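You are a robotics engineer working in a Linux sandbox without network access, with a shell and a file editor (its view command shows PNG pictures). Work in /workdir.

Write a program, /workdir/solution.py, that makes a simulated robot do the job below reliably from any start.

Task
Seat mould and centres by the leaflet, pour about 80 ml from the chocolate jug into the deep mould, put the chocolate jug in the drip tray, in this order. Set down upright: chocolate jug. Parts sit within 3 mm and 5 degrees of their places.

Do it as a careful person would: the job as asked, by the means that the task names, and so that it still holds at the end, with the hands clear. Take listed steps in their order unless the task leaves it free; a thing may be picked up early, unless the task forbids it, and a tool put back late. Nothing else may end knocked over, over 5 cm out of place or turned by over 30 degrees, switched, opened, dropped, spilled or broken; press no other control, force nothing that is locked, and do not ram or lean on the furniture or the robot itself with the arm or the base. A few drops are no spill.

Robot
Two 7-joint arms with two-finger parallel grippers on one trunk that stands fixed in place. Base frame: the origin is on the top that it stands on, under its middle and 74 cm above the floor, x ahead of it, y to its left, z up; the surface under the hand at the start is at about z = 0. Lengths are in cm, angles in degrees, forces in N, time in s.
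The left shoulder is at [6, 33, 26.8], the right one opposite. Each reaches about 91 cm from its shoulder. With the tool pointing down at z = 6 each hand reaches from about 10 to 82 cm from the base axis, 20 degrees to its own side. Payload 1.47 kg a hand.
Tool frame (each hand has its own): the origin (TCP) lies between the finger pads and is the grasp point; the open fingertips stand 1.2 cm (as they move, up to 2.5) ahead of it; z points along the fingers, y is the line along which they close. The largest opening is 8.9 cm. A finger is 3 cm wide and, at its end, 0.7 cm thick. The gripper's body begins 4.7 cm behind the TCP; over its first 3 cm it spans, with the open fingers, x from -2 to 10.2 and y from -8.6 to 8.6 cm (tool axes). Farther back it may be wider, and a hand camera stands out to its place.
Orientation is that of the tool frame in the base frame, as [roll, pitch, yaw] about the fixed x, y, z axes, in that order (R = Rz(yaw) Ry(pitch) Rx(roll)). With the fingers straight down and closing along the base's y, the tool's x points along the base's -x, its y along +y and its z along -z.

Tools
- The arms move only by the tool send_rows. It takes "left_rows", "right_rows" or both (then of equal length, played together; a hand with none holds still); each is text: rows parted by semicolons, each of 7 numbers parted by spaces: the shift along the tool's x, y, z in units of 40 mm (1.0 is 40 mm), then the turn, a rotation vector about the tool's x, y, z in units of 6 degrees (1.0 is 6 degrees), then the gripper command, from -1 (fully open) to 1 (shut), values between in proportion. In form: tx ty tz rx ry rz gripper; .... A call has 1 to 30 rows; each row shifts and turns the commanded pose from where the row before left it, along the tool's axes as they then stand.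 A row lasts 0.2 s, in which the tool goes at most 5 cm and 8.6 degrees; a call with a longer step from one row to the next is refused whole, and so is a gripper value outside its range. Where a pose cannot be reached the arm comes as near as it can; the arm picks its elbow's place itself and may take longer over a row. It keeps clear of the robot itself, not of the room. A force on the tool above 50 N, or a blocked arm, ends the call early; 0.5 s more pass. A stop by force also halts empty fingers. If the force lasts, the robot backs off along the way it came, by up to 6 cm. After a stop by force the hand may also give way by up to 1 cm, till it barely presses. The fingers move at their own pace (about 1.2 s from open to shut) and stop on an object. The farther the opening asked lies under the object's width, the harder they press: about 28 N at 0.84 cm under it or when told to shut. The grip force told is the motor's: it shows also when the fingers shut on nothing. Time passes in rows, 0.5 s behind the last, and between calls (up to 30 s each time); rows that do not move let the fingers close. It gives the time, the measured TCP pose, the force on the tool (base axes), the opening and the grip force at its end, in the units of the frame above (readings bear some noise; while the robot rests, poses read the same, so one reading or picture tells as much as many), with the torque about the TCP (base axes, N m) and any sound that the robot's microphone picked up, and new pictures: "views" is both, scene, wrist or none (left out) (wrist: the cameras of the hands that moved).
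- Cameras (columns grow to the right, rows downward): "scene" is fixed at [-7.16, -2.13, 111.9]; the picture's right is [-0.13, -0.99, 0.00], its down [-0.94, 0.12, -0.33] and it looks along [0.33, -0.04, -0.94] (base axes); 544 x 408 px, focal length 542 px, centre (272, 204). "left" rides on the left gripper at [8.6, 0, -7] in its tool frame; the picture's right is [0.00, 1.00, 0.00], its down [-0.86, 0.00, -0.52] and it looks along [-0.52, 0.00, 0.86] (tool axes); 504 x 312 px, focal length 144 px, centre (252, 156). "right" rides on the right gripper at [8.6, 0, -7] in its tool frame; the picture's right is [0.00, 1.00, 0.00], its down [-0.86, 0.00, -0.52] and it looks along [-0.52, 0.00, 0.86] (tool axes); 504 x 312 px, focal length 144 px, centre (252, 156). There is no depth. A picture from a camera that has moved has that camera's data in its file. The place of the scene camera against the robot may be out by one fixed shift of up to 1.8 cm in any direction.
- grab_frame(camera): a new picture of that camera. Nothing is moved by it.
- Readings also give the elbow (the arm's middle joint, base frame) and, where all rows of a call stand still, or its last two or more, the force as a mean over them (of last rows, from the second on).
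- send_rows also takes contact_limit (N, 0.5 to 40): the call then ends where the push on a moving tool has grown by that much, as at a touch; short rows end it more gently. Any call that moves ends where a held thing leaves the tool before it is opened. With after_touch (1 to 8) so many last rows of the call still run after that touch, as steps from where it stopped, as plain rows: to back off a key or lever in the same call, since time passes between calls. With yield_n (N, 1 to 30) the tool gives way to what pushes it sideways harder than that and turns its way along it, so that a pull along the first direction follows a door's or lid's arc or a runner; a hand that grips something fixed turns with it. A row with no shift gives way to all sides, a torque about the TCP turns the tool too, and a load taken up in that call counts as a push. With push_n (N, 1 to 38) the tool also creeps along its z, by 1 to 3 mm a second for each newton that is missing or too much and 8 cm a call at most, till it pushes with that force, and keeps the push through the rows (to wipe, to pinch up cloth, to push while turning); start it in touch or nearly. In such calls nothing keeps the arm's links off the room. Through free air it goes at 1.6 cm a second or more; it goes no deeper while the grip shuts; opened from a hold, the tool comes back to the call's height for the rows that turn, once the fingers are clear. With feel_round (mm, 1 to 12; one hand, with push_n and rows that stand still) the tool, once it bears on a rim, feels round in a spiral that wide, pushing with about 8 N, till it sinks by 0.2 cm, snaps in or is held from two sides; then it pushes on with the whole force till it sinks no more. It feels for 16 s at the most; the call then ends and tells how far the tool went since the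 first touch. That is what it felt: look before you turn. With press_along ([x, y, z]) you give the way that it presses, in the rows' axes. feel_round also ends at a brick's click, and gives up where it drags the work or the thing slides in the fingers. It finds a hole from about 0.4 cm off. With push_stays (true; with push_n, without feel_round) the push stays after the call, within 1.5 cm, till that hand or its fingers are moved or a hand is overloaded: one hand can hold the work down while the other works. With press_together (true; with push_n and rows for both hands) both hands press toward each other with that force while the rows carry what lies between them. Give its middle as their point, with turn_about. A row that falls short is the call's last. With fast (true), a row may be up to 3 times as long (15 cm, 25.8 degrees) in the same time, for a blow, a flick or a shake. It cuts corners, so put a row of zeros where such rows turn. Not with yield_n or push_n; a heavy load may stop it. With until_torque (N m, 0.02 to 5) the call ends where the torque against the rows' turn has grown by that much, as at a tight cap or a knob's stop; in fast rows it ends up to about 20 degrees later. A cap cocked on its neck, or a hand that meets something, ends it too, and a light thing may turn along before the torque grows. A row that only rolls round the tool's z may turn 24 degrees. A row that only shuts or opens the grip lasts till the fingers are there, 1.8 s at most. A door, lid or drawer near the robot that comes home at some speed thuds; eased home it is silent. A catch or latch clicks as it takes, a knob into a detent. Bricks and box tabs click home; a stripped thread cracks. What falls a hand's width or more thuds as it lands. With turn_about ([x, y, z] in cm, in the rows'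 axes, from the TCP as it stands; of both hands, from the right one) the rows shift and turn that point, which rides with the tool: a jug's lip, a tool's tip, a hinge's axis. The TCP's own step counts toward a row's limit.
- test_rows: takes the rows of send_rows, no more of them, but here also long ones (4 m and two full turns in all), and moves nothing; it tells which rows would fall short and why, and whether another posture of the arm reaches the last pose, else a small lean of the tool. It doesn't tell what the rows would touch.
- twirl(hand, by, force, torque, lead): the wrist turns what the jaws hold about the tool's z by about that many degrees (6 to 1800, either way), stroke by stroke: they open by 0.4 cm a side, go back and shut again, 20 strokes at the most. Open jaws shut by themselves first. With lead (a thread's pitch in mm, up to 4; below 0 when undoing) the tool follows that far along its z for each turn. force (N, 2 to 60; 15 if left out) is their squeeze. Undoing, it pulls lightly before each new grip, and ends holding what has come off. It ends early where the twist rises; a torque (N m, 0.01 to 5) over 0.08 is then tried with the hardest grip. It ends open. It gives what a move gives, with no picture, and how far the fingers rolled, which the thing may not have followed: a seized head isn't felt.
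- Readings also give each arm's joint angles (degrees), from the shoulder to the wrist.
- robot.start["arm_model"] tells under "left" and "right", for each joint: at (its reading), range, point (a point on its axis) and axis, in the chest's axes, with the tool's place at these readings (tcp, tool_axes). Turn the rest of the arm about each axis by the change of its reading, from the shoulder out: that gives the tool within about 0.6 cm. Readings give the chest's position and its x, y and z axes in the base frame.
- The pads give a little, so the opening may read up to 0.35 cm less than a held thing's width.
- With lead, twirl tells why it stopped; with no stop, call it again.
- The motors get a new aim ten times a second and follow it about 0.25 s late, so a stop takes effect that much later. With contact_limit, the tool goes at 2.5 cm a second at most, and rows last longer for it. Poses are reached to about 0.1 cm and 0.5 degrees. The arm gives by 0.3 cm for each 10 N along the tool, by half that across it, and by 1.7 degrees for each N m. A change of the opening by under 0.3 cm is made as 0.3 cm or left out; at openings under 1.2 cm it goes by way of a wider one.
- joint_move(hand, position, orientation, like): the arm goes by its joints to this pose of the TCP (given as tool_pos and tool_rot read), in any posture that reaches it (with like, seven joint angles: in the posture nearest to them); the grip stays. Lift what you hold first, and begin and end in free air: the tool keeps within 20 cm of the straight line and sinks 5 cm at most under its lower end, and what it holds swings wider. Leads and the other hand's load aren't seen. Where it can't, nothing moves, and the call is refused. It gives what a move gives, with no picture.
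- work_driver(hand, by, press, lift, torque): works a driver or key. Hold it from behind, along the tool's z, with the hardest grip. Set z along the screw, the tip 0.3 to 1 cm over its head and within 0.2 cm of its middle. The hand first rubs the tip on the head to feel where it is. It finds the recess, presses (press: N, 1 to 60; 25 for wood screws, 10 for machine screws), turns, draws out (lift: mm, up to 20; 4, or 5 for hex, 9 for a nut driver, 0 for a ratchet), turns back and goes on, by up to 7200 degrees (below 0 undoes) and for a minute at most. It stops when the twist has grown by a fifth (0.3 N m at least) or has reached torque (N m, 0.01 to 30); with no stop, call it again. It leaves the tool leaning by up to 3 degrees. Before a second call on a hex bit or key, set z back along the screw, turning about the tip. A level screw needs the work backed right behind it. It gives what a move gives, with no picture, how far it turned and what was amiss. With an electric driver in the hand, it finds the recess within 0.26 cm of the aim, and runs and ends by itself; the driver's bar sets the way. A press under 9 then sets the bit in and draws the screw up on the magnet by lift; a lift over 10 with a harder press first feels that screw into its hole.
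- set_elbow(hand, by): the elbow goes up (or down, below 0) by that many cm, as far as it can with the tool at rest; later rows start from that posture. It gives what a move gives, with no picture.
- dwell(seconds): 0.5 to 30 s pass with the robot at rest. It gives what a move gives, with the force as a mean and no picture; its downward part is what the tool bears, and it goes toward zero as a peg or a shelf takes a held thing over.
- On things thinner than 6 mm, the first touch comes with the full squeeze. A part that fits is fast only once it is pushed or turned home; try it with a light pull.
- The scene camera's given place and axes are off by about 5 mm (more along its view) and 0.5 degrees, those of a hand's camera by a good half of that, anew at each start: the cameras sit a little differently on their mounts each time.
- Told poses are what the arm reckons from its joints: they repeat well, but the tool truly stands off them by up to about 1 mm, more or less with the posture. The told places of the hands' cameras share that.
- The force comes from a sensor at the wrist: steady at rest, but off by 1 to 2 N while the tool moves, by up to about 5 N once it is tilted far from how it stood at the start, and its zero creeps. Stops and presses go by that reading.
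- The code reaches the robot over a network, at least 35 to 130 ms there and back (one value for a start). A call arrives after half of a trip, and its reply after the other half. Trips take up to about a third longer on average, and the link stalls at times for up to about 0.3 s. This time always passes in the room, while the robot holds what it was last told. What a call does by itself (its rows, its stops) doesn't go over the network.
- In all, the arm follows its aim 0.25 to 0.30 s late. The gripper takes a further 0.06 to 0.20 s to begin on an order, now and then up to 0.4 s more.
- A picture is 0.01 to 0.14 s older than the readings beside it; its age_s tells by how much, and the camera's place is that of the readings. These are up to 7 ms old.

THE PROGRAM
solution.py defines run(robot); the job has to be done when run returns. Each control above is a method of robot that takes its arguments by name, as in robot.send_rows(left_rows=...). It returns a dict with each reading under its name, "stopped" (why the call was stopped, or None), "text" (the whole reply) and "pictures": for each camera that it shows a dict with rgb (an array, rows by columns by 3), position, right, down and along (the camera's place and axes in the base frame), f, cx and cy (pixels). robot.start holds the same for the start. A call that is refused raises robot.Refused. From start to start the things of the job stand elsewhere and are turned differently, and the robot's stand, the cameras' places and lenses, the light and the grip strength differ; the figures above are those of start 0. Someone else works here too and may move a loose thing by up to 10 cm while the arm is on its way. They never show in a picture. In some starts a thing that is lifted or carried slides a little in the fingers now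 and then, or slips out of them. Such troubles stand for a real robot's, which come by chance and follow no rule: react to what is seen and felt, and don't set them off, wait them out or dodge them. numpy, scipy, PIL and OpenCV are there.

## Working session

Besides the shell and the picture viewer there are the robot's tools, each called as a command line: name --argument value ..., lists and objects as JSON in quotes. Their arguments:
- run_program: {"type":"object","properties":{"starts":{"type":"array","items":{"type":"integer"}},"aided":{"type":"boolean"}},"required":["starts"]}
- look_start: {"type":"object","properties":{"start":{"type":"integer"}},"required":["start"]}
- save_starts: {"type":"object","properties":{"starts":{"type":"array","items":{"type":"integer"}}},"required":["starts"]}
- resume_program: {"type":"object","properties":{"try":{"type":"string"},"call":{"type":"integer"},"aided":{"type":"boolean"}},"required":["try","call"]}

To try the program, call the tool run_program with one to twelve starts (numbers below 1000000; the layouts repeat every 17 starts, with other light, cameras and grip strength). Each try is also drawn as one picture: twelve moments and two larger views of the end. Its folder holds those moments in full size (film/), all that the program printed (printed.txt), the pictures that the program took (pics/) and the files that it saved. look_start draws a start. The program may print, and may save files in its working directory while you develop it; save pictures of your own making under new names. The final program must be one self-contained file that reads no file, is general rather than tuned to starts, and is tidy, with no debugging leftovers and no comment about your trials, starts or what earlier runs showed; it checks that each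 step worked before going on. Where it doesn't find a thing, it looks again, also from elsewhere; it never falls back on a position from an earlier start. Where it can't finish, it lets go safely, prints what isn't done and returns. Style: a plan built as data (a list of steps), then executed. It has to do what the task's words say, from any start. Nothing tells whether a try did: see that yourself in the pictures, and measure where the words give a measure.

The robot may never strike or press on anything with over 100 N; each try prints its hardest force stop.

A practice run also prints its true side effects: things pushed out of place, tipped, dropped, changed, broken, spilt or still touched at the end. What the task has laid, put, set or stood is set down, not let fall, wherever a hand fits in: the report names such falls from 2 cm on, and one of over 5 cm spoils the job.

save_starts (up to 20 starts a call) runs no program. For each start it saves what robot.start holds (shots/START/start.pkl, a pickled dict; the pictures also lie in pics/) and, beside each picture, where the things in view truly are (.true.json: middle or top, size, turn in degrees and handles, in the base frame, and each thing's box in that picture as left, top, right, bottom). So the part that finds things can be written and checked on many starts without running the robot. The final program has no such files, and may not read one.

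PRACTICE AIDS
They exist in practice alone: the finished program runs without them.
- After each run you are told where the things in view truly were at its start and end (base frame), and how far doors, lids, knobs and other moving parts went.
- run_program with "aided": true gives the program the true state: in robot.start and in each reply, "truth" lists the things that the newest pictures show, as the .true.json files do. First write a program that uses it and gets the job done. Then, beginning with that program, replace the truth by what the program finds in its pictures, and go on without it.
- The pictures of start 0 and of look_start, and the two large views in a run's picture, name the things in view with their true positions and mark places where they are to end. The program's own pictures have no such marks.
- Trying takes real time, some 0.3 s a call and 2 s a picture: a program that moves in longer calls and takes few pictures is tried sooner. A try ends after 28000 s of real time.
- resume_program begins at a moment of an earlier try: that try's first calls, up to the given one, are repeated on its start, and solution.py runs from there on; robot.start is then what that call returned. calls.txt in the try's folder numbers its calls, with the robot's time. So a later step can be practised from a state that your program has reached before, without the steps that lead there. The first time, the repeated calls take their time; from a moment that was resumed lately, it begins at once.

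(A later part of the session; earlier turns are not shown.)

```bash
cd /workdir && cat src/50_bench.py src/55_handling.py src/60_mould.py
```

```text
# ---------------------------------------------------------------- what is on the table

OVERLOOKS = ((48, 33, 0, 10), (46, 12, -15, -12), (62, 14, -10, 30))  # x, y, heading and pitch of the left hand
LEAST_SUPPORT = {"carrier": 0.7, "board": 0.6, "tray": 0.55, "mould": 0.45, "jug": 0.6}
SEATED = Frame.level(CARRIER.high * Z, 0)  # the mould, in the carrier's axes


def seat(cavity):
    """Where the middle of a centre belongs, in the mould's axes."""
    pocket = CAVITIES[cavity]
    return np.array([pocket.x, pocket.y, pocket.low - CENTRE.low])


class Bench(Rig):
    """The robot with all that it has found and done."""

    def __init__(self, robot):
        super().__init__(robot)
        self.table, self.recipe, self.views = None, [], []
        self.seated, self.mould_in_doubt = {}, False
        self.first_fill = None

    def __getitem__(self, name):
        return next(thing for thing in self.things if thing.name == name)

    @property
    def centres(self):
        return [thing for thing in self.things if thing.name in LOOKS]

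    def screens(self, thing):
        """The things that may hide part of a thing."""
        return [other for other in self.things if other is not thing and other.name in ("mould", "jug", *LOOKS)
                and other.distance(thing.frame.pos) < thing.radius + 5]

    def floor(self, points):
        """The height of what a centre would stand on."""
        heights = np.zeros(points.shape[:-1])
        for name, part in (("board", BOARD), ("carrier", CARRIER), ("mould", replace(MOULD, high=CAVITY.high))):
            frame = self[name].frame
            heights = np.where(flat_distance([part], frame.into(points)) < 0, frame.pos[2] + part.high, heights)
        in_cavity = flat_distance(CAVITIES.values(), self["mould"].frame.into(points)) < 0
        return heights - in_cavity * (CAVITY.high - CAVITY.low)

    def free_places(self, near, clearance, but=None):
        """Places on the bare table with so much room round them, the nearest first."""
        points = grid(range(12, 80, 3), range(-60, 61, 3), [0.0])
        inside = flat_distance(self.table.parts, self.table.frame.into(points)) < -clearance - 2
        points = points[inside & (self.gaps(points + 0.5 * Z, (TABLE, but)) > clearance)]
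        return points[length(points - at_height(near, 0)).argsort()]

    # Looking for things

    def overview(self):
        views = []
        for arm in self.arms:
            for x, y, heading, pitch in OVERLOOKS:
                side = arm.model.side
                with suppress(Blocked):
                    arm.go(Pose(np.array([x, side * y, arm.home.pos[2]]), side * heading, pitch))
                    views.append(arm.look())
        return views

    def lookouts(self, distance, near):
        """Views of one part of the table after another."""
        points = grid(range(14, 100, 22), range(-55, 56, 22), [0.0])
        points = points[self.table.distance(points) < 1]
        for point in points[length(points - near).argsort()]:
            with suppress(Blocked):
                yield self.observe(point, distance)

    def find(self, name, views):
        """Where on the table a thing is; while some views do not show it, more are taken from elsewhere."""
        views, lookouts = list(views), self.lookouts(42, self.table.frame.pos)
        while True:
            chart = Chart(views[-8:])
            frame = spot(name, chart, self.table.distance(chart.points) < 0.01)
            if frame:
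                return frame
            views.append(next(lookouts, None))
            if views[-1] is None:
                raise Setback(f"the {name} is nowhere to be seen")

    def measure(self, thing, views, ways=LEVEL, reaches=(6, 3, 2)):
        """Corrects a thing's frame from some views and returns whether they bear it out."""
        found = fit(SHAPES[thing.name], thing.frame, views, ways, reaches, self.screens(thing))
        if found.support < LEAST_SUPPORT[thing.name] or found.count < 30:
            return False
        thing.frame = found.frame
        return True

    def locate(self, name, distance=22.0):
        """Looks at a thing from above, wherever it has got to, measures it and returns the view."""
        thing = self[name]
        for farther in (0, 0, 12, None, 0):
            if farther is None:
                self.move(thing, self.find(name, self.overview()))
                continue
            aim = at_height(thing.frame.pos, SIGNS[name].height)
            view = self.observe(aim, distance + farther)
            frame = spot(name, Chart.around([view], aim, 28, 0.4))
            if frame:
                self.move(thing, frame)
                ways = FREE if name == "mould" else LEVEL
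                if apart(frame.pos, aim) < 4 and self.measure(thing, [view], ways, (8, 5, 3, 2)):
                    return view
        raise Setback(f"the {name} cannot be made out")

    @staticmethod
    def move(thing, frame):
        """Notes a rough new place; all but the jug look the same when turned half round."""
        yaw = thing.frame.yaw + wrap(frame.yaw - thing.frame.yaw, 360 if thing.name == "jug" else 180)
        thing.frame = Frame.level(at_height(frame.pos, thing.frame.pos[2]), yaw)

    # Keeping count of the centres

    def notice_centres(self, chart):
        """Adds the centres that a chart newly shows, forgets loose ones that it lacks, and returns its blobs."""
        allowed = self.table.distance(chart.points) < 0.01
        for thing in self.things + self.fixtures:
            if thing.name not in (*LOOKS, "board", "carrier", "tray", "mould"):
                allowed &= thing.distance(chart.points + 2 * Z) > (3.0 if thing.name == "jug" else 0.6)
        blobs = list(chart.centres(allowed))
        unseen = chart.points[np.isnan(chart.layer(green, 2.0))]
        for centre in self.centres:
            place = at_height(centre.frame.pos, 0)
            in_view = (length(place - chart.points.mean((0, 1))) < 0.3 * chart.step * len(chart.points)
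                       and length(unseen - place).min(initial=9) > 1.5)
            there = any(kind == centre.name and apart(blob, place) < 2.0 for kind, blob in blobs)
            if in_view and not there and centre not in self.seated.values():
                self.things.remove(centre)
        for kind, blob in blobs:
            if all(apart(blob, centre.frame.pos) > 2.2 + 0.6 * (kind == centre.name) for centre in self.centres):
                self.things.append(Thing(kind, Frame.level(at_height(blob, self.floor(blob) + 1), 0), (CENTRE,)))
        return blobs

    def loose_centre(self, kind):
        """The unseated centre of a kind that is nearest to the mould; if none is known, the table is searched."""
        mould = self["mould"].frame.pos
        lookouts = self.lookouts(26, mould)
        while True:
            loose = [centre for centre in self.centres if centre.name == kind and centre not in self.seated.values()]
            if loose:
                return min(loose, key=lambda centre: apart(centre.frame.pos, mould))
            view = next(lookouts, None)
            if view is None:
                raise Setback(f"no {kind} centre is left to be seen")
            self.notice_centres(Chart.around([view], view.frame.pos, 20, 0.3))

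    def refit(self, centre, views):
        """Fits a centre again at the height and in the attitude that it is thought to have."""
        shape = SHAPES["standing centre" if centre.frame.tilt < 3 else "centre"]
        return fit(shape, centre.frame, views, sliding(centre.frame), (4, 2.5, 2), self.screens(centre))

    def study(self, centre):
        """Finds out exactly where and how a centre stands or lies, and returns the views that show it."""
        view = self.observe(centre.frame.pos, 17)
        blobs = self.notice_centres(Chart.around([view], centre.frame.pos, 14, 0.25))
        blobs = [blob for kind, blob in blobs if kind == centre.name and apart(blob, centre.frame.pos) < 2.0]
        if not blobs:
            self.things = [thing for thing in self.things if thing is not centre]
            raise Setback(f"the {centre.name} centre is no longer where it was")
        blob = min(blobs, key=lambda blob: apart(blob, centre.frame.pos))
        centre.frame = Frame.level(at_height(blob, self.floor(blob) + 1), 0)
        standing = self.refit(centre, [view])
        reach = 0.9 if self["mould"].distance(blob) < 2 else 2.0
        floors = self.floor(standing.frame.pos + reach * toward(np.arange(0, 360, 30)))
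        lying = max((fit(SHAPES["centre"], frame, [view], ROLLING, (3, 2)) for frame in lying_at(centre.frame.pos)),
                    key=lambda found: found.support)
        if standing.support > max(0.7, lying.support + 0.1) and np.ptp(floors) < 0.1:
            centre.frame = standing.frame
            return [view]

        views = [view]
        for turned in (0, 90):
            along = bearing(lying.frame.rot[:, 2]) + turned
            heading = self.active.azimuth(blob) + wrap(along - self.active.azimuth(blob), 180)
            with suppress(Blocked):
                views.append(self.observe(centre.frame.pos, 16, heading, 45))
        best = max((fit(SHAPES["centre"], frame, views, ROUND, (4, 3, 2, 2), self.screens(centre))
                    for frame in (standing.frame, *lying_at(lying.frame.pos))), key=lambda found: found.support)
        if best.support < 0.55:
            raise Setback(f"the {centre.name} centre cannot be made out")
        place, axis = best.frame.pos, best.frame.rot[:, 2] * np.sign(best.frame.rot[2, 2])
        lean, rest = np.degrees(np.arccos(axis[2])), self.floor(place) + 1
        if abs(place[2] - rest) < 0.4 and lean < 10:
            centre.frame = Frame.level(at_height(place, rest), 0)
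            centre.frame = self.refit(centre, views).frame
        elif abs(place[2] - rest) < 0.4 and lean > 78:
            centre.frame = leaning(at_height(place, rest), bearing(axis), 90)
        else:
            centre.frame = leaning(place, bearing(axis), lean)
        return views


def leaning(place, heading, lean):
    return Frame(place, turn(Z, heading) @ turn(Y, lean))


def lying_at(place):
    return [leaning(place, heading, 90) for heading in range(0, 180, 30)]


def survey(bench):
    """Finds the table, a wall by it and everything on it."""
    views = [arm.look() for arm in bench.arms]
    for arm in bench.arms:
        arm.go_home()
    views += bench.overview()
    chart = Chart(views)
    bench.table = chart.table()
    bench.fixtures = [thing for thing in bench.fixtures if thing.name != "wall"] + list(chart.walls(bench.table))
    bench.things = []
    for name in SIGNS:
        bench.things.append(Thing(name, bench.find(name, views), PARTS[name]))
    bench["leaflet"].frame @= SHEET_LEAN
    mould = bench["mould"]
    bench.things.append(Thing("rest", mould.frame, (MOULD_REST,)))
    mould.frame @= Frame.level(MOULD_REST.high * Z, 0)
    bench.notice_centres(Chart(views, step=0.4))
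    bench.views = views


def calibrate_camera(bench, arm):
    """Learns how a camera sits on its hand by looking at the carrier from three sides."""
    carrier = bench["carrier"]
    views = [bench.observe(carrier.frame.pos, distance, arm.azimuth(carrier.frame.pos) + twist, pitch, [arm])
             for twist, distance, pitch in ((-90, 25, 10), (0, 21, 25), (90, 25, 10))]
    bench.move(carrier, bench.find("carrier", views))
    found = calibrate(SHAPES["carrier"], carrier.frame, views)
    if found.support < 0.85:
        arm.camera.error = np.zeros(6)
        raise Setback("the carrier's outline is not clear")
    carrier.frame = found.frame
    bench.views += views


def study_leaflet(bench):
    sheet, views = bench["leaflet"].frame, []
    bench.measure(bench["board"], bench.views)
    for aim, distance, turned in (((6, 17, 0), 30, 0), ((8, 21, 0), 24, 20), ((0, 10, 0), 26, -20)):
        views.append(bench.observe(sheet.out(aim), distance, sheet.yaw + 90 + turned, 55))
        for some in (views[-1:], views):
            with suppress(Setback):
                bench.recipe = read_leaflet(some, sheet)
                return
    bench["leaflet"].frame = bench.find("leaflet", bench.overview()) @ SHEET_LEAN
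    raise Setback("the leaflet cannot be read")
# ---------------------------------------------------------------- handling any thing

CARRYING_HEIGHT = 4.2  # of a load's underside: just clear of the centres
OPENINGS = {"mould": 5.6, "jug": FULL_OPENING, **dict.fromkeys(LOOKS, 3.4)}


def underside(thing, frame):
    return min(frame.out(part.skin(0.4))[:, 2].min() for part in thing.parts)


def holding_at(frame, hold):
    """The pose in which a hand with some hold has its load at a frame."""
    return Pose.of(frame @ hold.inverse())


def aloft(arm, pose):
    """The pose straight above another in which the load is at carrying height."""
    return pose.raised(max(CARRYING_HEIGHT - underside(arm.held, pose.frame @ arm.hold), 1.5))


def check_grip(arm):
    if not arm.is_gripping():
        raise Setback(f"the {arm.held.name} is not in the {arm.hand} hand")


def lift(arm):
    arm.line(aloft(arm, arm.pose), GENTLE)
    check_grip(arm)


def bring(arm, pose):
    """Takes the load to carrying height above a pose."""
    arm.go(aloft(arm, pose), STEADY if arm.held.name in LOOKS else GENTLE)
    check_grip(arm)


def lower(arm, pose, force=4.0):
    """Lowers the load until it is borne, which has to be at about that pose."""
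    light = arm.held.name in LOOKS
    touched = arm.feel(pose.raised(-0.03 if light else -0.6), force)
    if arm.frame.pos[2] > pose.pos[2] + 0.7 or not (touched or light):
        raise Setback(f"the {arm.held.name} did not come to rest where it should")


def set_down(arm, pose):
    bring(arm, pose)
    lower(arm, pose)
    arm.let_go(OPENINGS[arm.held.name])
    arm.withdraw()


def recover(bench):
    """After a setback: puts what is still held back where it came from and frees the hands."""
    for arm in bench.arms:
        thing = arm.held
        if thing and arm.is_gripping():
            with suppress(Setback):
                arm.withdraw()
                set_down(arm, arm.origin)
        if arm.held and arm.is_gripping():
            with suppress(Setback):
                arm.feel(arm.pose.raised(-underside(thing, thing.frame) - 0.3), 3.0)
        with suppress(Setback):
            if arm.held:
                arm.let_go(OPENINGS[thing.name])
                rest = bench.floor(thing.frame.pos) + 1 if thing.name in LOOKS else 0.0
                thing.frame = Frame.level(at_height(thing.frame.pos, rest), thing.frame.yaw)
            arm.withdraw()
# ---------------------------------------------------------------- the mould


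def mould_grip(mould, turned, pitch):
    """Astride the two long dividers, just short of the middle, with the fingertips on the cavities' floor."""
    heading, slant = mould.yaw + turned, np.radians(pitch)
    height = CAVITY.low + 0.55 * np.cos(slant) + FINGER_WIDTH / 2 * np.sin(slant)
    place = mould.out(height * Z - 2.15 * toward(turned))
    return pose_with((0, 0, fingertip(OPENINGS["mould"]) - 0.55), place, heading, pitch)


def mould_seat(bench, turned):
    return bench["carrier"].frame @ SEATED @ Frame.level(np.zeros(3), turned)


def mould_is_seated(bench, view):
    mould = bench["mould"]
    if not bench.measure(bench["carrier"], [view]):
        return False
    off = mould_seat(bench, 0).inverse() @ mould.frame
    if apart(off.pos, (0, 0)) > 0.22 or abs(off.pos[2]) > 0.35 or abs(wrap(off.yaw, 180)) > 2 or off.tilt > 2:
        return False
    mould.frame = Frame.level(at_height(mould.frame.pos, CARRIER.high), mould.frame.yaw)
    return True


def mould_ways(bench):
    mould = bench["mould"]
    touching = (mould, bench["carrier"], bench["rest"], TABLE)
    for arm, turned, pitch in itertools.product(bench.arms, (0, 180), (0, 10, 20)):
        grip = mould_grip(mould.frame, turned, pitch)
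        toil = arm.toil(grip, OPENINGS["mould"], touching) + pitch / 12
        for seat_turned in (0, 180) if toil < np.inf else ():
            goal = mould_grip(mould_seat(bench, seat_turned), turned, pitch)
            twisting = abs(arm.twist(goal) - arm.twist(grip)) / 100
            yield toil + arm.toil(goal, OPENINGS["mould"], touching) + twisting, arm, grip, turned, seat_turned


def measure_hold(bench, arm, ways):
    """Looks how the mould or the jug sits in the hand and returns the view."""
    view = arm.look()
    if not bench.measure(arm.held, [view], ways, (8, 5, 3, 2)):
        raise Setback(f"the {arm.held.name} does not sit in the hand as it should")
    arm.take(arm.held)
    return view


def seat_mould(bench):
    mould = bench["mould"]
    if mould_is_seated(bench, bench.locate("mould")):
        return
    bench.locate("carrier", 26)
    way = bench.choose(mould_ways(bench))
    if not way:
        raise Setback("the mould is out of reach")
    arm, grip, turned, seat_turned = way
    arm.grip(OPENINGS["mould"])
    arm.go(grip.raised(HOVER + 1))
    expected = mould.frame
    if not bench.measure(mould, [arm.look()]) or apart(mould.frame.pos, expected.pos) > 0.6:
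        raise Setback("the mould has moved")
    grip = mould_grip(mould.frame, turned, grip.pitch)
    if not arm.feel(grip.raised(-0.5), 3.0, 2.4) or arm.frame.pos[2] > grip.pos[2] + 0.5:
        raise Setback("the fingers did not find the cavities' floor")
    arm.rise(0.22, CREEP)
    arm.grip(0.0)
    arm.take(mould)
    lift(arm)
    measure_hold(bench, arm, FREE)

    seat_frame = mould_seat(bench, seat_turned)
    bring(arm, holding_at(seat_frame, arm.hold))
    arm.line(holding_at(seat_frame, arm.hold).raised(1.6), GENTLE)
    measure_hold(bench, arm, FREE)
    lower(arm, holding_at(seat_frame, arm.hold), 7.0)
    arm.let_go(OPENINGS["mould"])
    arm.rise(HOVER, GENTLE)
    if not mould_is_seated(bench, bench.locate("mould")):
        raise Setback("the mould does not sit squarely on the carrier")
```

```bash
cd /workdir && cat src/62_centres.py src/64_jug.py src/90_plan.py; cat dev/log.py dev/rp.py
```

```text
# ---------------------------------------------------------------- the centres

PINCHES = {"marshmallow": 1.97, "marzipan": 1.93, "biscuit": 1.92}  # openings that hold a centre and leave no dent
RELEASE = 2.7  # an opening that just frees a centre
TIPS = fingertip(2.0)
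HELD_STANDING = np.array([0.0, 0.0, TIPS + 0.3])  # held by its top, so that the fingers stay above the dividers
SEAT_TOLERANCE = 0.16


def seat_miss(bench, centre, cavity):
    """How far a centre is from its place; infinite unless it stands."""
    miss = length(bench["mould"].frame.into(centre.frame.pos) - seat(cavity))
    return miss if centre.frame.tilt < 3 else np.inf


def deliveries(bench, centre, cavity):
    """Ways of taking a standing centre straight to its cavity."""
    mould = bench["mould"]
    for arm in bench.arms:
        goals = []
        for turned in (90, 270, 0, 180):
            goal = pose_with(HELD_STANDING, mould.frame.out(seat(cavity)), mould.frame.yaw + turned)
            toil = arm.toil(goal, RELEASE, (centre, mould, bench["carrier"])) + 2.0 * (turned % 180 == 0)
            goals.append((toil, arm.twist(goal), turned))
        for turned in range(0, 360, 15) if min(goals)[0] < np.inf else ():
            grip = pose_with(HELD_STANDING, centre.frame.pos, mould.frame.yaw + turned)
            onward, seat_turned = min((toil + abs(twist - arm.twist(grip)) / 200, way) for toil, twist, way in goals)
            toil = arm.toil(grip, RELEASE, (centre,))
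            yield toil + onward + 0.4 * (arm is not bench.active), arm, grip, seat_turned


def pinch(bench, arm, centre):
    """Closes the fingers on a centre no farther than it takes to hold it."""
    for opening in np.arange(PINCHES[centre.name], 1.66, -0.05):
        arm.grip(opening)
        bench.dwell(0.5)
        if arm.squeeze() > 0.42:
            middle = arm.frame.out(arm.frame.into(centre.frame.pos) * (1, 0, 1))
            centre.frame = replace(centre.frame, pos=middle)
            arm.take(centre)
            return
        arm.grip(RELEASE)
    raise Setback(f"the {centre.name} centre is not between the fingers")


def pick_centre(bench, arm, centre, grip):
    """Grips a centre, looking before and after, and lifts it."""
    wide = OPENINGS[centre.name]
    arm.grip(wide if arm.room(frames_of([grip, grip.raised(1.5)]), wide, (centre,)) > 0.3 else RELEASE)
    arm.go(grip.raised(HOVER))
    found = bench.refit(centre, [arm.look()])
    shift = found.frame.pos - centre.frame.pos
    if found.support < 0.5 or length(shift) > 0.5:
        raise Setback(f"the {centre.name} centre is no longer where it was")
    centre.frame = found.frame
    if arm.feel(grip.moved(shift), 3.0):
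        raise Setback(f"a finger met something by the {centre.name} centre")
    see_centre_in_hand(bench, arm, centre)
    pinch(bench, arm, centre)
    lift(arm)


def see_centre_in_hand(bench, arm, centre):
    """Checks that a centre is between the fingers where it is thought to be, and returns the view."""
    view = arm.look()
    found = bench.refit(centre, [view])
    if found.support < 0.25 or abs((found.frame.pos - centre.frame.pos) @ arm.frame.rot[:, 0]) > 0.35:
        raise Setback(f"the {centre.name} centre is not where it should be between the fingers")
    return view


def deliver(bench, centre, cavity, arm, grip, turned):
    """Sets a standing centre into its cavity and measures where it stands there."""
    mould = bench["mould"]

    def goal():
        return pose_with(arm.hold.pos, mould.frame.out(seat(cavity)), mould.frame.yaw + turned)

    pick_centre(bench, arm, centre, grip)
    bring(arm, goal())
    check_mould(bench, see_centre_in_hand(bench, arm, centre))
    if arm.feel(goal().raised(0.35), 3.0, 1.2):
        raise Setback(f"the {centre.name} centre met something above its cavity")
    arm.settle(goal().raised(0.35))
    lower(arm, goal(), 3.0)
    arm.let_go(RELEASE)
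    arm.rise(HOVER, GENTLE)
    view = arm.look()
    check_mould(bench, view)
    centre.frame = Frame.level(at_height(centre.frame.pos, mould.frame.out(seat(cavity))[2]), 0)
    found = bench.refit(centre, [view])
    if found.support < 0.55:
        raise Setback(f"the {centre.name} centre does not stand in its cavity")
    centre.frame = found.frame


def check_mould(bench, view):
    mould = bench["mould"]
    before = mould.frame
    if not bench.measure(mould, [view], LEVEL, (4, 2)) or apart(mould.frame.pos, before.pos) > 0.5:
        mould.frame, bench.mould_in_doubt = before, True
        raise Setback("the mould is not where it was")


def restaging_grips(centre):
    """Grips (cost, pose, pitch) after which a centre, set down at that pitch, stands or else lies as before."""
    axis, lean = centre.frame.rot[:, 2], centre.frame.tilt

    def grip(heading, pitch, depth, slide=0.0):
        return pose_with((slide, 0, TIPS - depth), centre.frame.pos, heading, pitch)

    if lean < 60:
        for heading in range(0, 360, 15) if lean < 3 else (bearing(axis), bearing(axis) + 180):
            righting = np.degrees(np.arctan2(axis @ toward(heading), axis[2]))
            for pitch, depth in itertools.product((0, -12, 12, -24, 24, 36), (0.2, -0.3)):
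                yield abs(pitch) / 30 - depth, grip(heading, pitch, depth), np.clip(pitch + righting, -20, 60)
    if lean >= 60:
        for heading in (bearing(axis), bearing(axis) + 180):
            rise = wrap(np.degrees(np.arctan2(axis[2], axis @ toward(heading))), 180)
            for pitch, depth in ((-10, 0.55), (-10, 0.35), (0, 0.55)):
                upright = pitch + 90 - rise
                if upright < 92:
                    yield upright / 90 - depth, grip(heading, pitch, depth, -0.6), min(upright, 66)
    if lean >= 3:
        for turned, pitch, depth in itertools.product(range(0, 360, 90), (0, -15, 15), (0.5, 0.0, -0.35)):
            if turned % 180 or depth > 0 or lean < 60:
                yield 5 + abs(pitch) / 20 - depth, grip(bearing(axis) + turned, pitch, depth), pitch


def resting_pose(bench, arm, thing, hold, pitch, clearance, twists):
    """A pose in which a hand sets its load down on a handy free place nearby, or None."""
    places = [place for place in bench.free_places(thing.frame.pos, clearance, thing)
              if 32 < apart(place, arm.model.shoulder) < 60]
    for place, twist in itertools.product(places[:60:2], twists):
        pose = pose_with(hold.pos, place, arm.azimuth(place) + twist, pitch)
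        pose = pose.raised(-underside(thing, pose.frame @ hold))
        opening = OPENINGS[thing.name]
        if (arm.room([pose.frame], opening, (thing, TABLE)) > TRAVEL_ROOM
                and arm.toil(pose, opening, (thing,)) < 2.8):
            return pose
    return None


def restage(bench, centre):
    """Moves a centre that cannot be delivered as it is to a free place, and stands it up if the grip allows."""
    ways = [(cost + arm.toil(grip, RELEASE, (centre,)), arm, grip, pitch)
            for cost, grip, pitch in restaging_grips(centre) for arm in bench.arms]
    for _ in range(12):
        way = bench.choose(ways)
        if not way:
            break
        arm, grip, pitch = way
        hold = grip.frame.inverse() @ centre.frame
        goal = resting_pose(bench, arm, centre, hold, pitch, 4.5, (0, 30, -30, 60, -60))
        if goal:
            pick_centre(bench, arm, centre, grip)
            set_down(arm, goal)
            return
        ways = [way for way in ways if way[1] is not arm or way[3] != pitch]
    raise Setback(f"the {centre.name} centre cannot be gripped where it is")


def seat_centre(bench, kind, cavity):
    if bench.mould_in_doubt:
        refind_mould(bench)
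    centre = bench.loose_centre(kind)
    bench.study(centre)
    for _ in range(6):
        way = centre.frame.tilt < 3 and bench.choose(deliveries(bench, centre, cavity))
        if way:
            deliver(bench, centre, cavity, *way)
        else:
            restage(bench, centre)
            bench.study(centre)
        if seat_miss(bench, centre, cavity) < SEAT_TOLERANCE:
            bench.seated[cavity] = centre
            return
    raise Setback(f"the {kind} centre does not come to stand in its place")


def refind_mould(bench):
    """Finds the mould anew, with the centres that are in it."""
    mould = bench["mould"]
    view = bench.locate("mould")
    if not (mould_is_seated(bench, view) or mould_is_seated(bench, bench.locate("carrier", 26))):
        seat_mould(bench)
    for cavity, centre in bench.seated.items():
        centre.frame = Frame.level(mould.frame.out(seat(cavity)), 0)
    bench.mould_in_doubt = False


def check_centres(bench):
    """Looks at the filled mould from two sides and seats again any centre that has left its place."""
    refind_mould(bench)
    mould = bench["mould"]
    views = [bench.observe(mould.frame.pos + 2 * Z, 18, mould.frame.yaw + turned, 25) for turned in (90, 270)]
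    if not bench.measure(mould, views):
        raise Setback("the mould cannot be made out")
    astray = []
    for cavity, kind in bench.recipe:
        centre = bench.seated.get(cavity)
        found = centre and bench.refit(centre, views)
        if found and found.support > 0.5:
            centre.frame = found.frame
        if not found or found.support <= 0.5 or seat_miss(bench, centre, cavity) > SEAT_TOLERANCE + 0.07:
            astray.append((cavity, kind))
    for cavity, kind in astray:
        bench.seated.pop(cavity, None)
        seat_centre(bench, kind, cavity)
    if astray:
        raise Setback("some centres had to be seated again")
# ---------------------------------------------------------------- the jug

GRIP_HEIGHT = 6.5
LIP = np.array([2.82 + SPOUT_LENGTH, 0.0, JUG.high])
JUG_AREA = np.pi * JUG_BORE ** 2
CLINGING = 6.0  # what stays in a tilted jug beyond the level of its lip
TRAY_LEEWAY = Prism(5.0, 3.0, -1.0, 1.0, 0.8)  # where on the tray's floor the jug's axis may stand


def kept_at(tilt):
    """How much chocolate stays in the jug at a tilt."""
    across = np.linspace(-JUG_BORE, JUG_BORE, 200)
    depths = np.maximum(JUG.high - JUG_FLOOR - (JUG_BORE - across) * np.tan(np.radians(tilt)), 0)
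    return CLINGING + np.trapezoid(2 * depths * np.sqrt(JUG_BORE ** 2 - across ** 2), across)


def tilt_keeping(amount):
    return brentq(lambda tilt: kept_at(tilt) - amount, 1, 89.9) if amount > kept_at(89.9) else 96.0


def jug_grip(jug, turned, pitch):
    return Pose(jug.out(GRIP_HEIGHT * Z), jug.yaw + turned, pitch)


def pouring_poses(bench, hold, heading, tilts):
    """Poses that tilt the jug with its lip over the mould's middle, as low as the centres allow."""
    spheres, poses = hand_spheres(2 * JUG.corner), []
    for tilt in tilts:
        rot = turn(Z, heading) @ turn(Y, tilt)
        jug = Frame(bench["mould"].frame.pos - rot @ LIP, rot)
        pose = holding_at(jug, hold)
        lowest = min(underside(bench["jug"], jug), (pose.frame.out(spheres[:, :3])[:, 2] - spheres[:, 3]).min())
        poses.append(pose.raised(CARRYING_HEIGHT - lowest))
    return poses


def pouring_ways(bench, arm, hold):
    for twist in range(-120, 121, 20):
        heading = arm.azimuth(bench["mould"].frame.pos) + twist
        poses = pouring_poses(bench, hold, heading, (0, 30, 60, 90))
        if arm.room(frames_of(poses), 2 * JUG.corner, (bench["jug"],)) > 0.8:
            posture, effort = arm.easiest(poses[0])
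            if effort < np.inf and arm.can_follow(paced(as_path(poses), STEADY), posture):
                yield max(effort, arm.effort(poses[-1])) + abs(twist) / 200, arm, poses[0], heading


def tray_ways(bench, arm, hold):
    tray = bench["tray"].frame
    outward = arm.azimuth(tray.pos)
    for twist, short in itertools.product(range(-150, 151, 30), (0, 1.0, 1.8, 2.5, 3.2)):
        heading = outward + twist
        axis = tray.pos + 0.9 * toward(heading) - short * toward(outward)
        if TRAY_LEEWAY.distance(tray.into(axis)) < 0:
            pose = holding_at(Frame.level(at_height(axis, TRAY_FLOOR), heading), hold)
            yield arm.toil(pose, FULL_OPENING, (bench["jug"],), 0.5) + short / 2, arm, pose


def least_cost(ways):
    return min((way[0] for way in ways), default=np.inf)


def grip_jug(bench, arm, turned, pitch):
    """Grips the jug round its body, looking before and after, and lifts it."""
    jug = bench["jug"]
    arm.grip(FULL_OPENING)
    arm.go(jug_grip(jug.frame, turned, pitch).raised(7))
    for height in (0.0, None):
        expected = jug.frame
        if not bench.measure(jug, [arm.look()]) or apart(jug.frame.pos, expected.pos) > 1.0:
            raise Setback("the jug has moved")
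        if arm.feel(jug_grip(jug.frame, turned, pitch), 3.0, height or 0.5):
            raise Setback("a finger met something by the jug")
    arm.grip(0.0)
    arm.take(jug)
    check_grip(arm)
    measure_hold(bench, arm, LEVEL)
    lift(arm)


def jug_grips(bench, slants):
    """Every (cost, arm, grip, turned) by which the jug can be gripped at one of some (turned, pitch)."""
    for arm, (turned, pitch) in itertools.product(bench.arms, slants):
        grip = jug_grip(bench["jug"].frame, turned, pitch)
        toil = arm.toil(grip, FULL_OPENING, (), 0.3) + arm.effort(grip.raised(7)) / 4
        if toil < np.inf:
            yield toil, arm, grip, turned


ANY_SLANT = tuple(itertools.product((0, 180, 30, -30, 150, 210), (0, 20, 35)))
POURING_SLANTS = ((0, 35), (0, 45), (0, 55))


def turn_jug(bench):
    """Stands the jug on a free place with its handle toward the arm."""
    jug = bench["jug"]
    ways = list(jug_grips(bench, ANY_SLANT))
    for _ in ways:
        arm, grip, turned = bench.choose(ways)
        hold = grip.frame.inverse() @ jug.frame
        goal = resting_pose(bench, arm, jug, hold, grip.pitch, 7.5, turned + np.array([0, 30, -30, 60, -60]))
        if goal:
            grip_jug(bench, arm, turned, grip.pitch)
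            set_down(arm, goal)
            return
    raise Setback("the jug cannot be gripped where it is")


def take_jug(bench, slants, onward):
    """Picks the jug up with a grip for which onward(arm, hold) is cheap; turns it first if there is none."""
    for _ in range(3):
        bench.locate("jug", 16)
        jug = bench["jug"].frame
        way = bench.choose((toil + onward(arm, grip.frame.inverse() @ jug), arm, grip, turned)
                           for toil, arm, grip, turned in jug_grips(bench, slants))
        if way:
            arm, grip, turned = way
            grip_jug(bench, arm, turned, grip.pitch)
            return arm
        turn_jug(bench)
    raise Setback("there is no fit grip on the jug")


def gauge(bench, arm):
    """How much chocolate is in the jug that a hand holds upright; None if no surface shows."""
    bench.dwell(2.0)
    views = [measure_hold(bench, arm, FREE[[0, 1, 2, 5]]), arm.look()]
    level, clearness = np.mean([chocolate_level(view, arm.held.frame) for view in views], 0)
    return JUG_AREA * max(level - JUG_FLOOR, 0) if clearness > 0.13 else None


def pour(bench, amount):
    """Pours by tilting the jug just so far that the rest stays in, gauges that rest, and tops up if need be."""
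    if bench.mould_in_doubt:
        refind_mould(bench)
    arm = take_jug(bench, POURING_SLANTS, lambda arm, hold: least_cost(pouring_ways(bench, arm, hold))
                   + min(least_cost(tray_ways(bench, arm, hold)), 4))
    way = bench.choose(pouring_ways(bench, arm, arm.hold))
    if not way:
        raise Setback("the jug cannot be tilted over the mould")
    _, upright, heading = way
    arm.go(upright, GENTLE)
    fill, surplus = gauge(bench, arm), 0.0
    if bench.first_fill is None:
        if fill is None:
            raise Setback("no chocolate shows in the jug")
        bench.first_fill = fill
    rest = max(bench.first_fill - amount, 0)
    for _ in range(4):
        if fill is None or fill < rest + 3.5:
            print(f"poured about {bench.first_fill - (fill or 0):.0f} ml")
            return
        check_mould(bench, arm.look())
        tilt = tilt_keeping(rest + 1.0 - surplus)
        onset = min(tilt_keeping(fill), tilt) - 8
        rising, running = (as_path(pouring_poses(bench, arm.hold, heading, np.linspace(a, b, 12)))
                           for a, b in ((0, onset), (onset, tilt)))
        arm.line(Pose(rising[0, :3], *rising[0, 3:]), GENTLE)
        arm.follow(rising, GENTLE)
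        arm.follow(running, SLOW)
        bench.dwell(12.0)
        arm.follow(running[::-1], GENTLE)
        bench.dwell(2.0)
        arm.follow(rising[::-1], GENTLE)
        check_grip(arm)
        fill = gauge(bench, arm)
        surplus = (fill or 0) - kept_at(min(tilt, 89.9))
    raise Setback("too little has run out of the jug")


def jug_is_in_tray(bench):
    jug = bench["jug"]
    bench.locate("jug", 16)
    return TRAY_LEEWAY.distance(bench["tray"].frame.into(at_height(jug.frame.pos, 0))) < 0.5


def stand_jug_in_tray(bench):
    arm = next((arm for arm in bench.arms if arm.held), None)
    if arm is None and jug_is_in_tray(bench):
        return
    if arm and least_cost(tray_ways(bench, arm, arm.hold)) == np.inf:
        set_down(arm, arm.origin)
        arm = None
    if arm is None:
        bench.locate("tray", 20)
        arm = take_jug(bench, ANY_SLANT + POURING_SLANTS, lambda arm, hold: least_cost(tray_ways(bench, arm, hold)))
    way = bench.choose(tray_ways(bench, arm, arm.hold))
    if not way:
        raise Setback("the tray is out of reach")
    set_down(arm, way[1])
    if not jug_is_in_tray(bench):
        raise Setback("the jug does not stand in the tray")
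# ---------------------------------------------------------------- the plan

AMOUNT = 80.0


@dataclass(frozen=True)
class Step:
    text: str
    action: object
    arguments: tuple = ()
    attempts: int = 4


def clear_hands(bench):
    for arm in bench.arms:
        arm.withdraw()
        arm.go_home()


def preparation(bench):
    return [Step("find the things on the table", survey),
            *(Step(f"check the {arm.hand} camera", calibrate_camera, (arm,)) for arm in bench.arms),
            Step("read the leaflet", study_leaflet)]


def job(bench):
    return [Step("seat the mould on the carrier", seat_mould, attempts=6),
            *(Step(f"seat a {kind} centre in row {cavity[0] + 1}, place {cavity[1] + 1}", seat_centre, (kind, cavity), 8)
              for cavity, kind in bench.recipe),
            Step("check that all centres are seated", check_centres),
            Step(f"pour {AMOUNT:.0f} ml into the mould", pour, (AMOUNT,), 6),
            Step("stand the jug in the drip tray", stand_jug_in_tray, attempts=6)]


def carry_out(bench, step):
    """Tries a step, freeing the hands after each setback, and returns whether it worked."""
    for _ in range(step.attempts):
        try:
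            step.action(bench, *step.arguments)
            return True
        except Setback as setback:
            print(f"{step.text}: {setback}")
            recover(bench)
    return False


def execute(bench, plan):
    """Carries out steps in their order and returns those that are left undone."""
    return list(itertools.dropwhile(lambda step: carry_out(bench, step), plan))


def run(robot):
    bench = Bench(robot)
    undone = execute(bench, preparation(bench))
    undone = undone + job(bench) if undone else execute(bench, job(bench))
    undone += execute(bench, [Step("take the hands clear", clear_hands)])
    print("Not done: " + "; ".join(step.text for step in undone) if undone else "All done.")
# dev hook: logs calls, fits and truth; does not change behaviour
import pickle as _pk, time as _time, sys as _sys, traceback as _tb
_LOG=open('log.txt','w'); _S=[]; _B={}
np.set_printoptions(suppress=True,precision=2,linewidth=200)
def _log(*a):
    b=_B.get('b'); print(f"{b.readings['t']:6.1f}" if b else '',*a,file=_LOG,flush=True)
_call=Rig.call
def _callw(self,control,**k):
    _B['b']=self; _B['n']=_B.get('n',0)+1
    try: r=_call(self,control,**k)
    except Setback as e: _log('  REFUSED',e); raise
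    if r.get('truth') is not None:
        old=_B.get('truth') or []; _B['truth']=r['truth']; P=lambda t:np.array(t.get('centre',t.get('top')))
        for t in r['truth']:
            o=min([u for u in old if u['name']==t['name']],key=lambda u:length(P(u)-P(t)),default=None); h=[a.held for a in self.arms if a.held]
            if o and len(old)==len(r['truth']) and (length(P(o)-P(t))>0.45 or abs(o.get('tilt',0)-t.get('tilt',0))>6) and not (h and h[0].name in t['name'] and length(h[0].frame.pos-P(t))<(0.45 if h[0].name in LOOKS else 5.5)): _log('    TRUTH',t['name'],P(o),o.get('tilt'),'->',P(t),t.get('tilt'))
    if control!='grab_frame':
        h=k.get('hand') or ('left' if 'left_rows' in k else 'right' if 'right_rows' in k else self.active.hand); a=self.arms[h=='right']; p=a.pose
        _log(f"  #{_B['n']} {control[:5]} {h[0]} {p.pos} h{wrap(p.heading):.0f} p{p.pitch:.0f} q{a.posture.round().astype(int).tolist() if control=='joint_move' else ''} o{a.reading('opening')} g{a.reading('grasp_force')} F{a.reading('contact_force')}",(r.get('stopped') or '').replace('the force on the tool changed by as much as was asked','TOUCH').split(';')[0],r.get('sound') or '','<'.join(_sys._getframe(i).f_code.co_name for i in (3,4,5)) if control=='send_rows' else '')
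    return r
Rig.call=_callw
_look=Arm.look
def _lookw(self):
    v=_look(self); f=_sys._getframe(1); names=[]
    while f and len(names)<3: names.append(f.f_code.co_name); f=f.f_back
    v.index=len(_S)
    _S.append(dict(tag='<'.join(names),hand=self.hand,rgb=v.rgb,told=(v.told.pos,v.told.rot),focal=v.focal,middle=v.middle,tool=(v.tool.pos,v.tool.rot),opening=v.opening,truth=_B.get('truth'),error=self.camera.error.copy(),table=self.camera.table,things=[(t.name,t.frame.pos,t.frame.rot) for t in self.rig.things],walls=[(t.frame.pos,t.frame.rot) for t in self.rig.fixtures if t.name=='wall'],top=self.rig.table and (self.rig.table.frame.pos,self.rig.table.frame.rot,self.rig.table.parts[0].long,self.rig.table.parts[0].wide),q=self.posture))
    _log(f"  #{_B['n']} look {v.index} {_S[-1]['tag']}")
    return v
Arm.look=_lookw
def _true(name,pos):
    c=[t for t in _B.get('truth') or [] if name in t['name']]
    if not c: return ''
    t=min(c,key=lambda t:apart(t.get('centre',t.get('top')),pos)); p=np.array(t.get('centre',t.get('top')))
    return f"true {p} y{t['yaw']} t{t.get('tilt')} d{(pos-p)[:2]}"
_fit=fit
def fit(shape,frame,views,*a,**k):
    F=_fit(shape,frame,views,*a,**k); n=next(n for n,s in SHAPES.items() if s is shape); who=_sys._getframe(1).f_code.co_name
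    if who!='<genexpr>': _log(f"    fit {n} {[getattr(v,'index',-1) for v in views][-3:]} s{F.support:.2f}/{F.count} {F.frame.pos} y{F.frame.yaw:.1f} t{F.frame.tilt:.1f} moved{F.frame.pos-frame.pos}",_true(n.split()[-1],F.frame.pos))
    return F
def _wrap(name,after=None):
    f=globals()[name]
    def g(*a,**k):
        r=f(*a,**k); _log('   ',name,after(r,*a) if after else r); return r
    globals()[name]=g
_wrap('pinch',lambda r,b,a,c:f"{c.name} {a.asked} {a.reading('grasp_force')}"); _wrap('chocolate_level',lambda r,*a:np.array(r)); _wrap('gauge'); _wrap('seat_miss',lambda r,b,c,cav:f"{r:.2f} {b['mould'].frame.into(c.frame.pos)-seat(cav)}"); _wrap('mould_is_seated'); _wrap('tilt_keeping')
_study=Bench.study
def _studyw(self,c):
    r=_study(self,c); _log('    studied',c.name,c.frame.pos,f'tilt {c.frame.tilt:.0f} axis {bearing(c.frame.rot[:,2]):.0f}',_true(c.name,c.frame.pos),len(self.centres)); return r
Bench.study=_studyw
_co=carry_out
def carry_out(bench,step):
    _B['b']=bench; _log('STEP',step.text,f"(call {_B.get('n',0)})")
    if _B.get('stop') and _B['stop'] in step.text: return False
    return _co(bench,step)
_rec=recover
def recover(bench):
    _log('SETBACK',_sys.exc_info()[1]); _rec(bench)
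_run=run
def run(robot):
    t0=_time.time(); c0=_time.process_time()
    try: _run(robot)
    finally:
        _pk.dump({k:v for k,v in robot.start.items() if k!='pictures'},open('start.pkl','wb')); _pk.dump(_S,open('S.pkl','wb')); print(f"real {_time.time()-t0:.0f} cpu {_time.process_time()-c0:.0f} pics {len(_S)}")
"""replay helpers for S.pkl written by dev/log.py"""
import pickle,sys,glob,os
from sol import *
np.set_printoptions(suppress=True,precision=2,linewidth=200)
def load(run): return pickle.load(open(glob.glob(f'/workdir/runs/{run}*/S.pkl')[0],'rb'))
def view(s,cam=None):
    v=View.__new__(View); v.told=Frame(*s['told']); v.focal=s['focal']; v.middle=s['middle']; v.tool=Frame(*s['tool']); v.opening=s['opening']; v.rgb=s['rgb']; v.images={}
    if cam is None: cam=Camera(); cam.error=s['error']; cam.table=s['table']
    v.camera=cam; return v
def true(s,name,pos=None):
    c=[t for t in s['truth'] or [] if name in t['name']]
    return c[0] if pos is None else min(c,key=lambda t:apart(t.get('centre',t.get('top')),pos))
class Fake:
    class Refused(Exception): pass
    def __init__(s,n=0): s.start=pickle.load(open(f'/workdir/shots/{n}/start.pkl','rb'))
def bench_at(s,n=0):
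    b=Bench(Fake(n))
    for name,pos,rot in s['things']: b.things.append(Thing(name,Frame(pos,rot),PARTS.get(name,(MOULD_REST,) if name=='rest' else (CENTRE,))))
    return b
def bgr(s): return np.ascontiguousarray(s['rgb'][:,:,::-1])
def sheet(ims,cols,f='/tmp/m.png'):
    ims=list(ims); ims+=[np.zeros_like(ims[0])]*(-len(ims)%cols)
    cv2.imwrite(f,np.vstack([np.hstack(ims[i:i+cols]) for i in range(0,len(ims),cols)]))
def label(im,t,k=1):
    im=cv2.resize(im,None,fx=k,fy=k,interpolation=cv2.INTER_CUBIC) if k!=1 else im.copy(); cv2.putText(im,str(t),(4,16),0,0.5,(0,255,255),1); return im
def crop(s,p,r=40,k=3,t=''):
    u,v=view(s).project(np.array(p,float)).round().astype(int); im=cv2.copyMakeBorder(bgr(s),300,300,300,300,0); u=np.clip(u,-200,700);v=np.clip(v,-200,500)
    return label(im[v+300-r:v+300+r,u+300-r:u+300+r],t,k)
```

```bash
cd /workdir && for s in 204 205 206; do echo == $s; cat runs/026_start$s/printed.txt; grep -n "STEP\|SETBACK\|TRUTH" runs/026_start$s/log.txt | cut -c1-200; done; ls runs/026_start204
```

```text
== 204
seat a biscuit centre in row 1, place 1: the left arm did not get through: stopped in row 6 (left hand): the held thing left the tool; the commanded pose is now the measured one
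seat a biscuit centre in row 1, place 1: the left arm did not get through: stopped in row 4 (left hand): the held thing left the tool; the commanded pose is now the measured one
seat a biscuit centre in row 1, place 1: the biscuit centre is no longer where it was
seat a biscuit centre in row 3, place 4: the biscuit is not in the left hand
seat a marzipan centre in row 3, place 3: the left arm did not get through: stopped in row 1 (left hand): the held thing left the tool; the commanded pose is now the measured one
pour 80 ml into the mould: no hand can look at [ 24. -24.   8.]
pour 80 ml into the mould: no hand can look at [ 24. -24.   8.]
pour 80 ml into the mould: no hand can look at [ 24. -24.   8.]
pour 80 ml into the mould: no hand can look at [ 24. -24.   8.]
pour 80 ml into the mould: no hand can look at [ 24. -24.   8.]
pour 80 ml into the mould: no hand can look at [ 24. -24.   8.]
take the hands clear: the left arm finds no clear way to [48. 33. 37.]
take the hands clear: the left arm finds no clear way to [48. 33. 37.]
take the hands clear: the left arm finds no clear way to [48. 33. 37.]
take the hands clear: the left arm finds no clear way to [48. 33. 37.]
Not done: pour 80 ml into the mould; stand the jug in the drip tray; take the hands clear
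real 579 cpu 76 pics 125
1:   0.0 STEP find the things on the table (call 0)
19:  17.3 STEP check the left camera (call 17)
27:  31.3 STEP check the right camera (call 24)
35:  44.2 STEP read the leaflet (call 31)
41:  50.9 STEP seat the mould on the carrier (call 35)
76:  96.5 STEP seat a marshmallow centre in row 1, place 4 (call 59)
133: 148.9 STEP seat a marshmallow centre in row 2, place 2 (call 97)
164: 178.3 STEP seat a marshmallow centre in row 2, place 3 (call 117)
200: 227.6     TRUTH deep mould [20.6 -8.1  1.5] 0 -> [20.9 -8.   2.9] 9
201: 227.6     TRUTH marshmallow centre [ 14.5 -12.6   1.9] 0 -> [ 14.9 -12.6   4.3] 9
202: 227.6     TRUTH marshmallow centre [22.9 -7.7  1.9] 0 -> [23.2 -7.7  2.9] 9
204: 228.8     TRUTH deep mould [20.9 -8.   2.9] 9 -> [21.3 -8.   4.1] 17
205: 228.8     TRUTH marshmallow centre [30.5 21.1  2. ] 23 -> [30.5 20.6  1. ] 0
206: 228.8     TRUTH marshmallow centre [ 14.9 -12.6   4.3] 9 -> [ 15.6 -12.5   6.3] 16
207: 228.8     TRUTH marshmallow centre [23.2 -7.7  2.9] 9 -> [23.6 -7.6  3.8] 16
209: 230.5     TRUTH deep mould [21.3 -8.   4.1] 17 -> [20.7 -8.1  1.5] 0
210: 230.5     TRUTH marshmallow centre [ 15.6 -12.5   6.3] 16 -> [ 14.7 -12.7   1.9] 0
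211: 230.5     TRUTH marshmallow centre [23.6 -7.6  3.8] 16 -> [23.  -7.8  1.9] 0
245: 260.3 STEP seat a marshmallow centre in row 3, place 1 (call 171)
273: 286.9 STEP seat a biscuit centre in row 1, place 1 (call 188)
289: 303.1     TRUTH biscuit centre [50.3  9.5  1. ] 1 -> [50.8  9.9  1. ] 0
291: 303.1 SETBACK the left arm did not get through: stopped in row 6 (left hand): the held thing left the tool; the commanded pose is now the measured one
313: 323.7     TRUTH biscuit centre [50.9 10.   5.2] 1 -> [49.4  8.4  1. ] 0
315: 323.7 SETBACK the left arm did not get through: stopped in row 4 (left hand): the held thing left the tool; the commanded pose is now the measured one
325: 332.5 SETBACK the biscuit centre is no longer where it was
353: 356.1 STEP seat a biscuit centre in row 1, place 3 (call 242)
382: 383.3 STEP seat a biscuit centre in row 3, place 2 (call 260)
413: 412.9 STEP seat a biscuit centre in row 3, place 4 (call 280)
441: 444.2 SETBACK the biscuit is not in the left hand
504: 522.8 STEP seat a marzipan centre in row 1, place 2 (call 348)
535: 550.1 STEP seat a marzipan centre in row 2, place 1 (call 368)
564: 576.3 STEP seat a marzipan centre in row 2, place 4 (call 386)
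603: 622.7 STEP seat a marzipan centre in row 3, place 3 (call 413)
633: 671.4     TRUTH marzipan centre [51.1 42.   1.5] 24 -> [50.6 41.9  1. ] 0
653: 689.5 SETBACK the left arm did not get through: stopped in row 1 (left hand): the held thing left the tool; the commanded pose is now the measured one
686: 725.2 STEP check that all centres are seated (call 472)
721: 735.1 STEP pour 80 ml into the mould (call 478)
741: 768.1 SETBACK no hand can look at [ 24. -24.   8.]
742: 768.1 SETBACK no hand can look at [ 24. -24.   8.]
743: 768.1 SETBACK no hand can look at [ 24. -24.   8.]
744: 768.1 SETBACK no hand can look at [ 24. -24.   8.]
745: 768.1 SETBACK no hand can look at [ 24. -24.   8.]
746: 768.1 SETBACK no hand can look at [ 24. -24.   8.]
747: 768.1 STEP take the hands clear (call 493)
748: 768.1 SETBACK the left arm finds no clear way to [48. 33. 37.]
749: 768.1 SETBACK the left arm finds no clear way to [48. 33. 37.]
750: 768.1 SETBACK the left arm finds no clear way to [48. 33. 37.]
751: 768.1 SETBACK the left arm finds no clear way to [48. 33. 37.]
== 205
seat the mould on the carrier: the mould does not sit in the hand as it should
seat the mould on the carrier: the mould did not come to rest where it should
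seat the mould on the carrier: the mould does not sit in the hand as it should
seat a marzipan centre in row 3, place 3: the left arm did not get through: stopped in row 6 (left hand): the held thing left the tool; the commanded pose is now the measured one
pour 80 ml into the mould: the right arm finds no clear way to [ 36. -26.  13.]
poured about 86 ml
stand the jug in the drip tray: no hand can look at [ 27. -47.   8.]
stand the jug in the drip tray: no hand can look at [ 27. -47.   8.]
stand the jug in the drip tray: no hand can look at [ 27. -47.   8.]
stand the jug in the drip tray: no hand can look at [ 27. -47.   8.]
stand the jug in the drip tray: no hand can look at [ 27. -47.   8.]
stand the jug in the drip tray: no hand can look at [ 27. -47.   8.]
take the hands clear: the right arm finds no clear way to [ 48. -33.  37.]
take the hands clear: the right arm finds no clear way to [ 48. -33.  37.]
take the hands clear: the right arm finds no clear way to [ 48. -33.  37.]
take the hands clear: the right arm finds no clear way to [ 48. -33.  37.]
Not done: stand the jug in the drip tray; take the hands clear
real 767 cpu 62 pics 118
1:   0.0 STEP find the things on the table (call 0)
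19:  18.5 STEP check the left camera (call 17)
27:  32.9 STEP check the right camera (call 24)
35:  45.9 STEP read the leaflet (call 31)
39:  49.2 STEP seat the mould on the carrier (call 33)
65:  83.1 SETBACK the mould does not sit in the hand as it should
97: 135.9 SETBACK the mould did not come to rest where it should
128: 186.6 SETBACK the mould does not sit in the hand as it should
134: 201.8     TRUTH deep mould [ 49.1 -34.    3.5] 5 -> [ 49.1 -34.1   3. ] 0
169: 246.4 STEP seat a marshmallow centre in row 1, place 4 (call 127)
210: 298.6 STEP seat a marshmallow centre in row 2, place 2 (call 156)
242: 332.2 STEP seat a marshmallow centre in row 2, place 3 (call 177)
281: 369.8 STEP seat a marshmallow centre in row 3, place 1 (call 205)
311: 403.3 STEP seat a biscuit centre in row 1, place 1 (call 224)
343: 435.2 STEP seat a biscuit centre in row 1, place 3 (call 245)
374: 466.1 STEP seat a biscuit centre in row 3, place 2 (call 265)
402: 493.2 STEP seat a biscuit centre in row 3, place 4 (call 282)
430: 520.3 STEP seat a marzipan centre in row 1, place 2 (call 299)
463: 551.9 STEP seat a marzipan centre in row 2, place 1 (call 321)
502: 592.1 STEP seat a marzipan centre in row 2, place 4 (call 348)
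534: 629.8 STEP seat a marzipan centre in row 3, place 3 (call 369)
559: 666.5     TRUTH marzipan centre [34.5 43.   1. ] 90 -> [34.6 42.8  1. ] 180
561: 666.5 SETBACK the left arm did not get through: stopped in row 6 (left hand): the held thing left the tool; the commanded pose is now the measured one
598: 709.3 STEP check that all centres are seated (call 415)
633: 719.8 STEP pour 80 ml into the mould (call 421)
640: 730.9 SETBACK the right arm finds no clear way to [ 36. -26.  13.]
683: 796.4 STEP stand the jug in the drip tray (call 453)
689: 817.4 SETBACK no hand can look at [ 27. -47.   8.]
690: 817.4 SETBACK no hand can look at [ 27. -47.   8.]
691: 817.4 SETBACK no hand can look at [ 27. -47.   8.]
692: 817.4 SETBACK no hand can look at [ 27. -47.   8.]
693: 817.4 SETBACK no hand can look at [ 27. -47.   8.]
694: 817.4 SETBACK no hand can look at [ 27. -47.   8.]
695: 817.4 STEP take the hands clear (call 458)
696: 817.4 SETBACK the right arm finds no clear way to [ 48. -33.  37.]
697: 817.4 SETBACK the right arm finds no clear way to [ 48. -33.  37.]
698: 817.4 SETBACK the right arm finds no clear way to [ 48. -33.  37.]
699: 817.4 SETBACK the right arm finds no clear way to [ 48. -33.  37.]
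== 206
read the leaflet: the leaflet cannot be read
read the leaflet: the leaflet cannot be read
read the leaflet: the leaflet cannot be read
read the leaflet: the leaflet cannot be read
Not done: read the leaflet; seat the mould on the carrier; check that all centres are seated; pour 80 ml into the mould; stand the jug in the drip tray
real 131 cpu 17 pics 50
1:   0.0 STEP find the things on the table (call 0)
18:  19.9     TRUTH marzipan centre [48.3 45.6  1.8] 0 -> [54.4 42.8  1. ] 0
20:  19.9 STEP check the left camera (call 17)
28:  34.6 STEP check the right camera (call 24)
35:  48.1     TRUTH marzipan centre [48.3 45.6  1.8] 0 -> [51.7 30.6  1. ] 90
37:  48.1 STEP read the leaflet (call 31)
42:  56.4     TRUTH marzipan centre [48.3 45.6  1.8] 0 -> [54.4 42.8  1. ] 0
63:  88.1     TRUTH marzipan centre [48.3 45.6  1.8] 0 -> [54.4 42.8  1. ] 0
65:  88.1 SETBACK the leaflet cannot be read
87: 124.7     TRUTH marzipan centre [48.3 45.6  1.8] 0 -> [54.4 42.8  1. ] 0
89: 124.7 SETBACK the leaflet cannot be read
112: 160.0     TRUTH marzipan centre [48.3 45.6  1.8] 0 -> [54.4 42.8  1. ] 0
114: 160.0 SETBACK the leaflet cannot be read
138: 195.2     TRUTH marzipan centre [48.3 45.6  1.8] 0 -> [54.4 42.8  1. ] 0
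140: 195.2 SETBACK the leaflet cannot be read
141: 195.2 STEP take the hands clear (call 121)
S.pkl
calls.txt
film
film.png
log.txt
pics
printed.txt
solution.py
start.pkl
```

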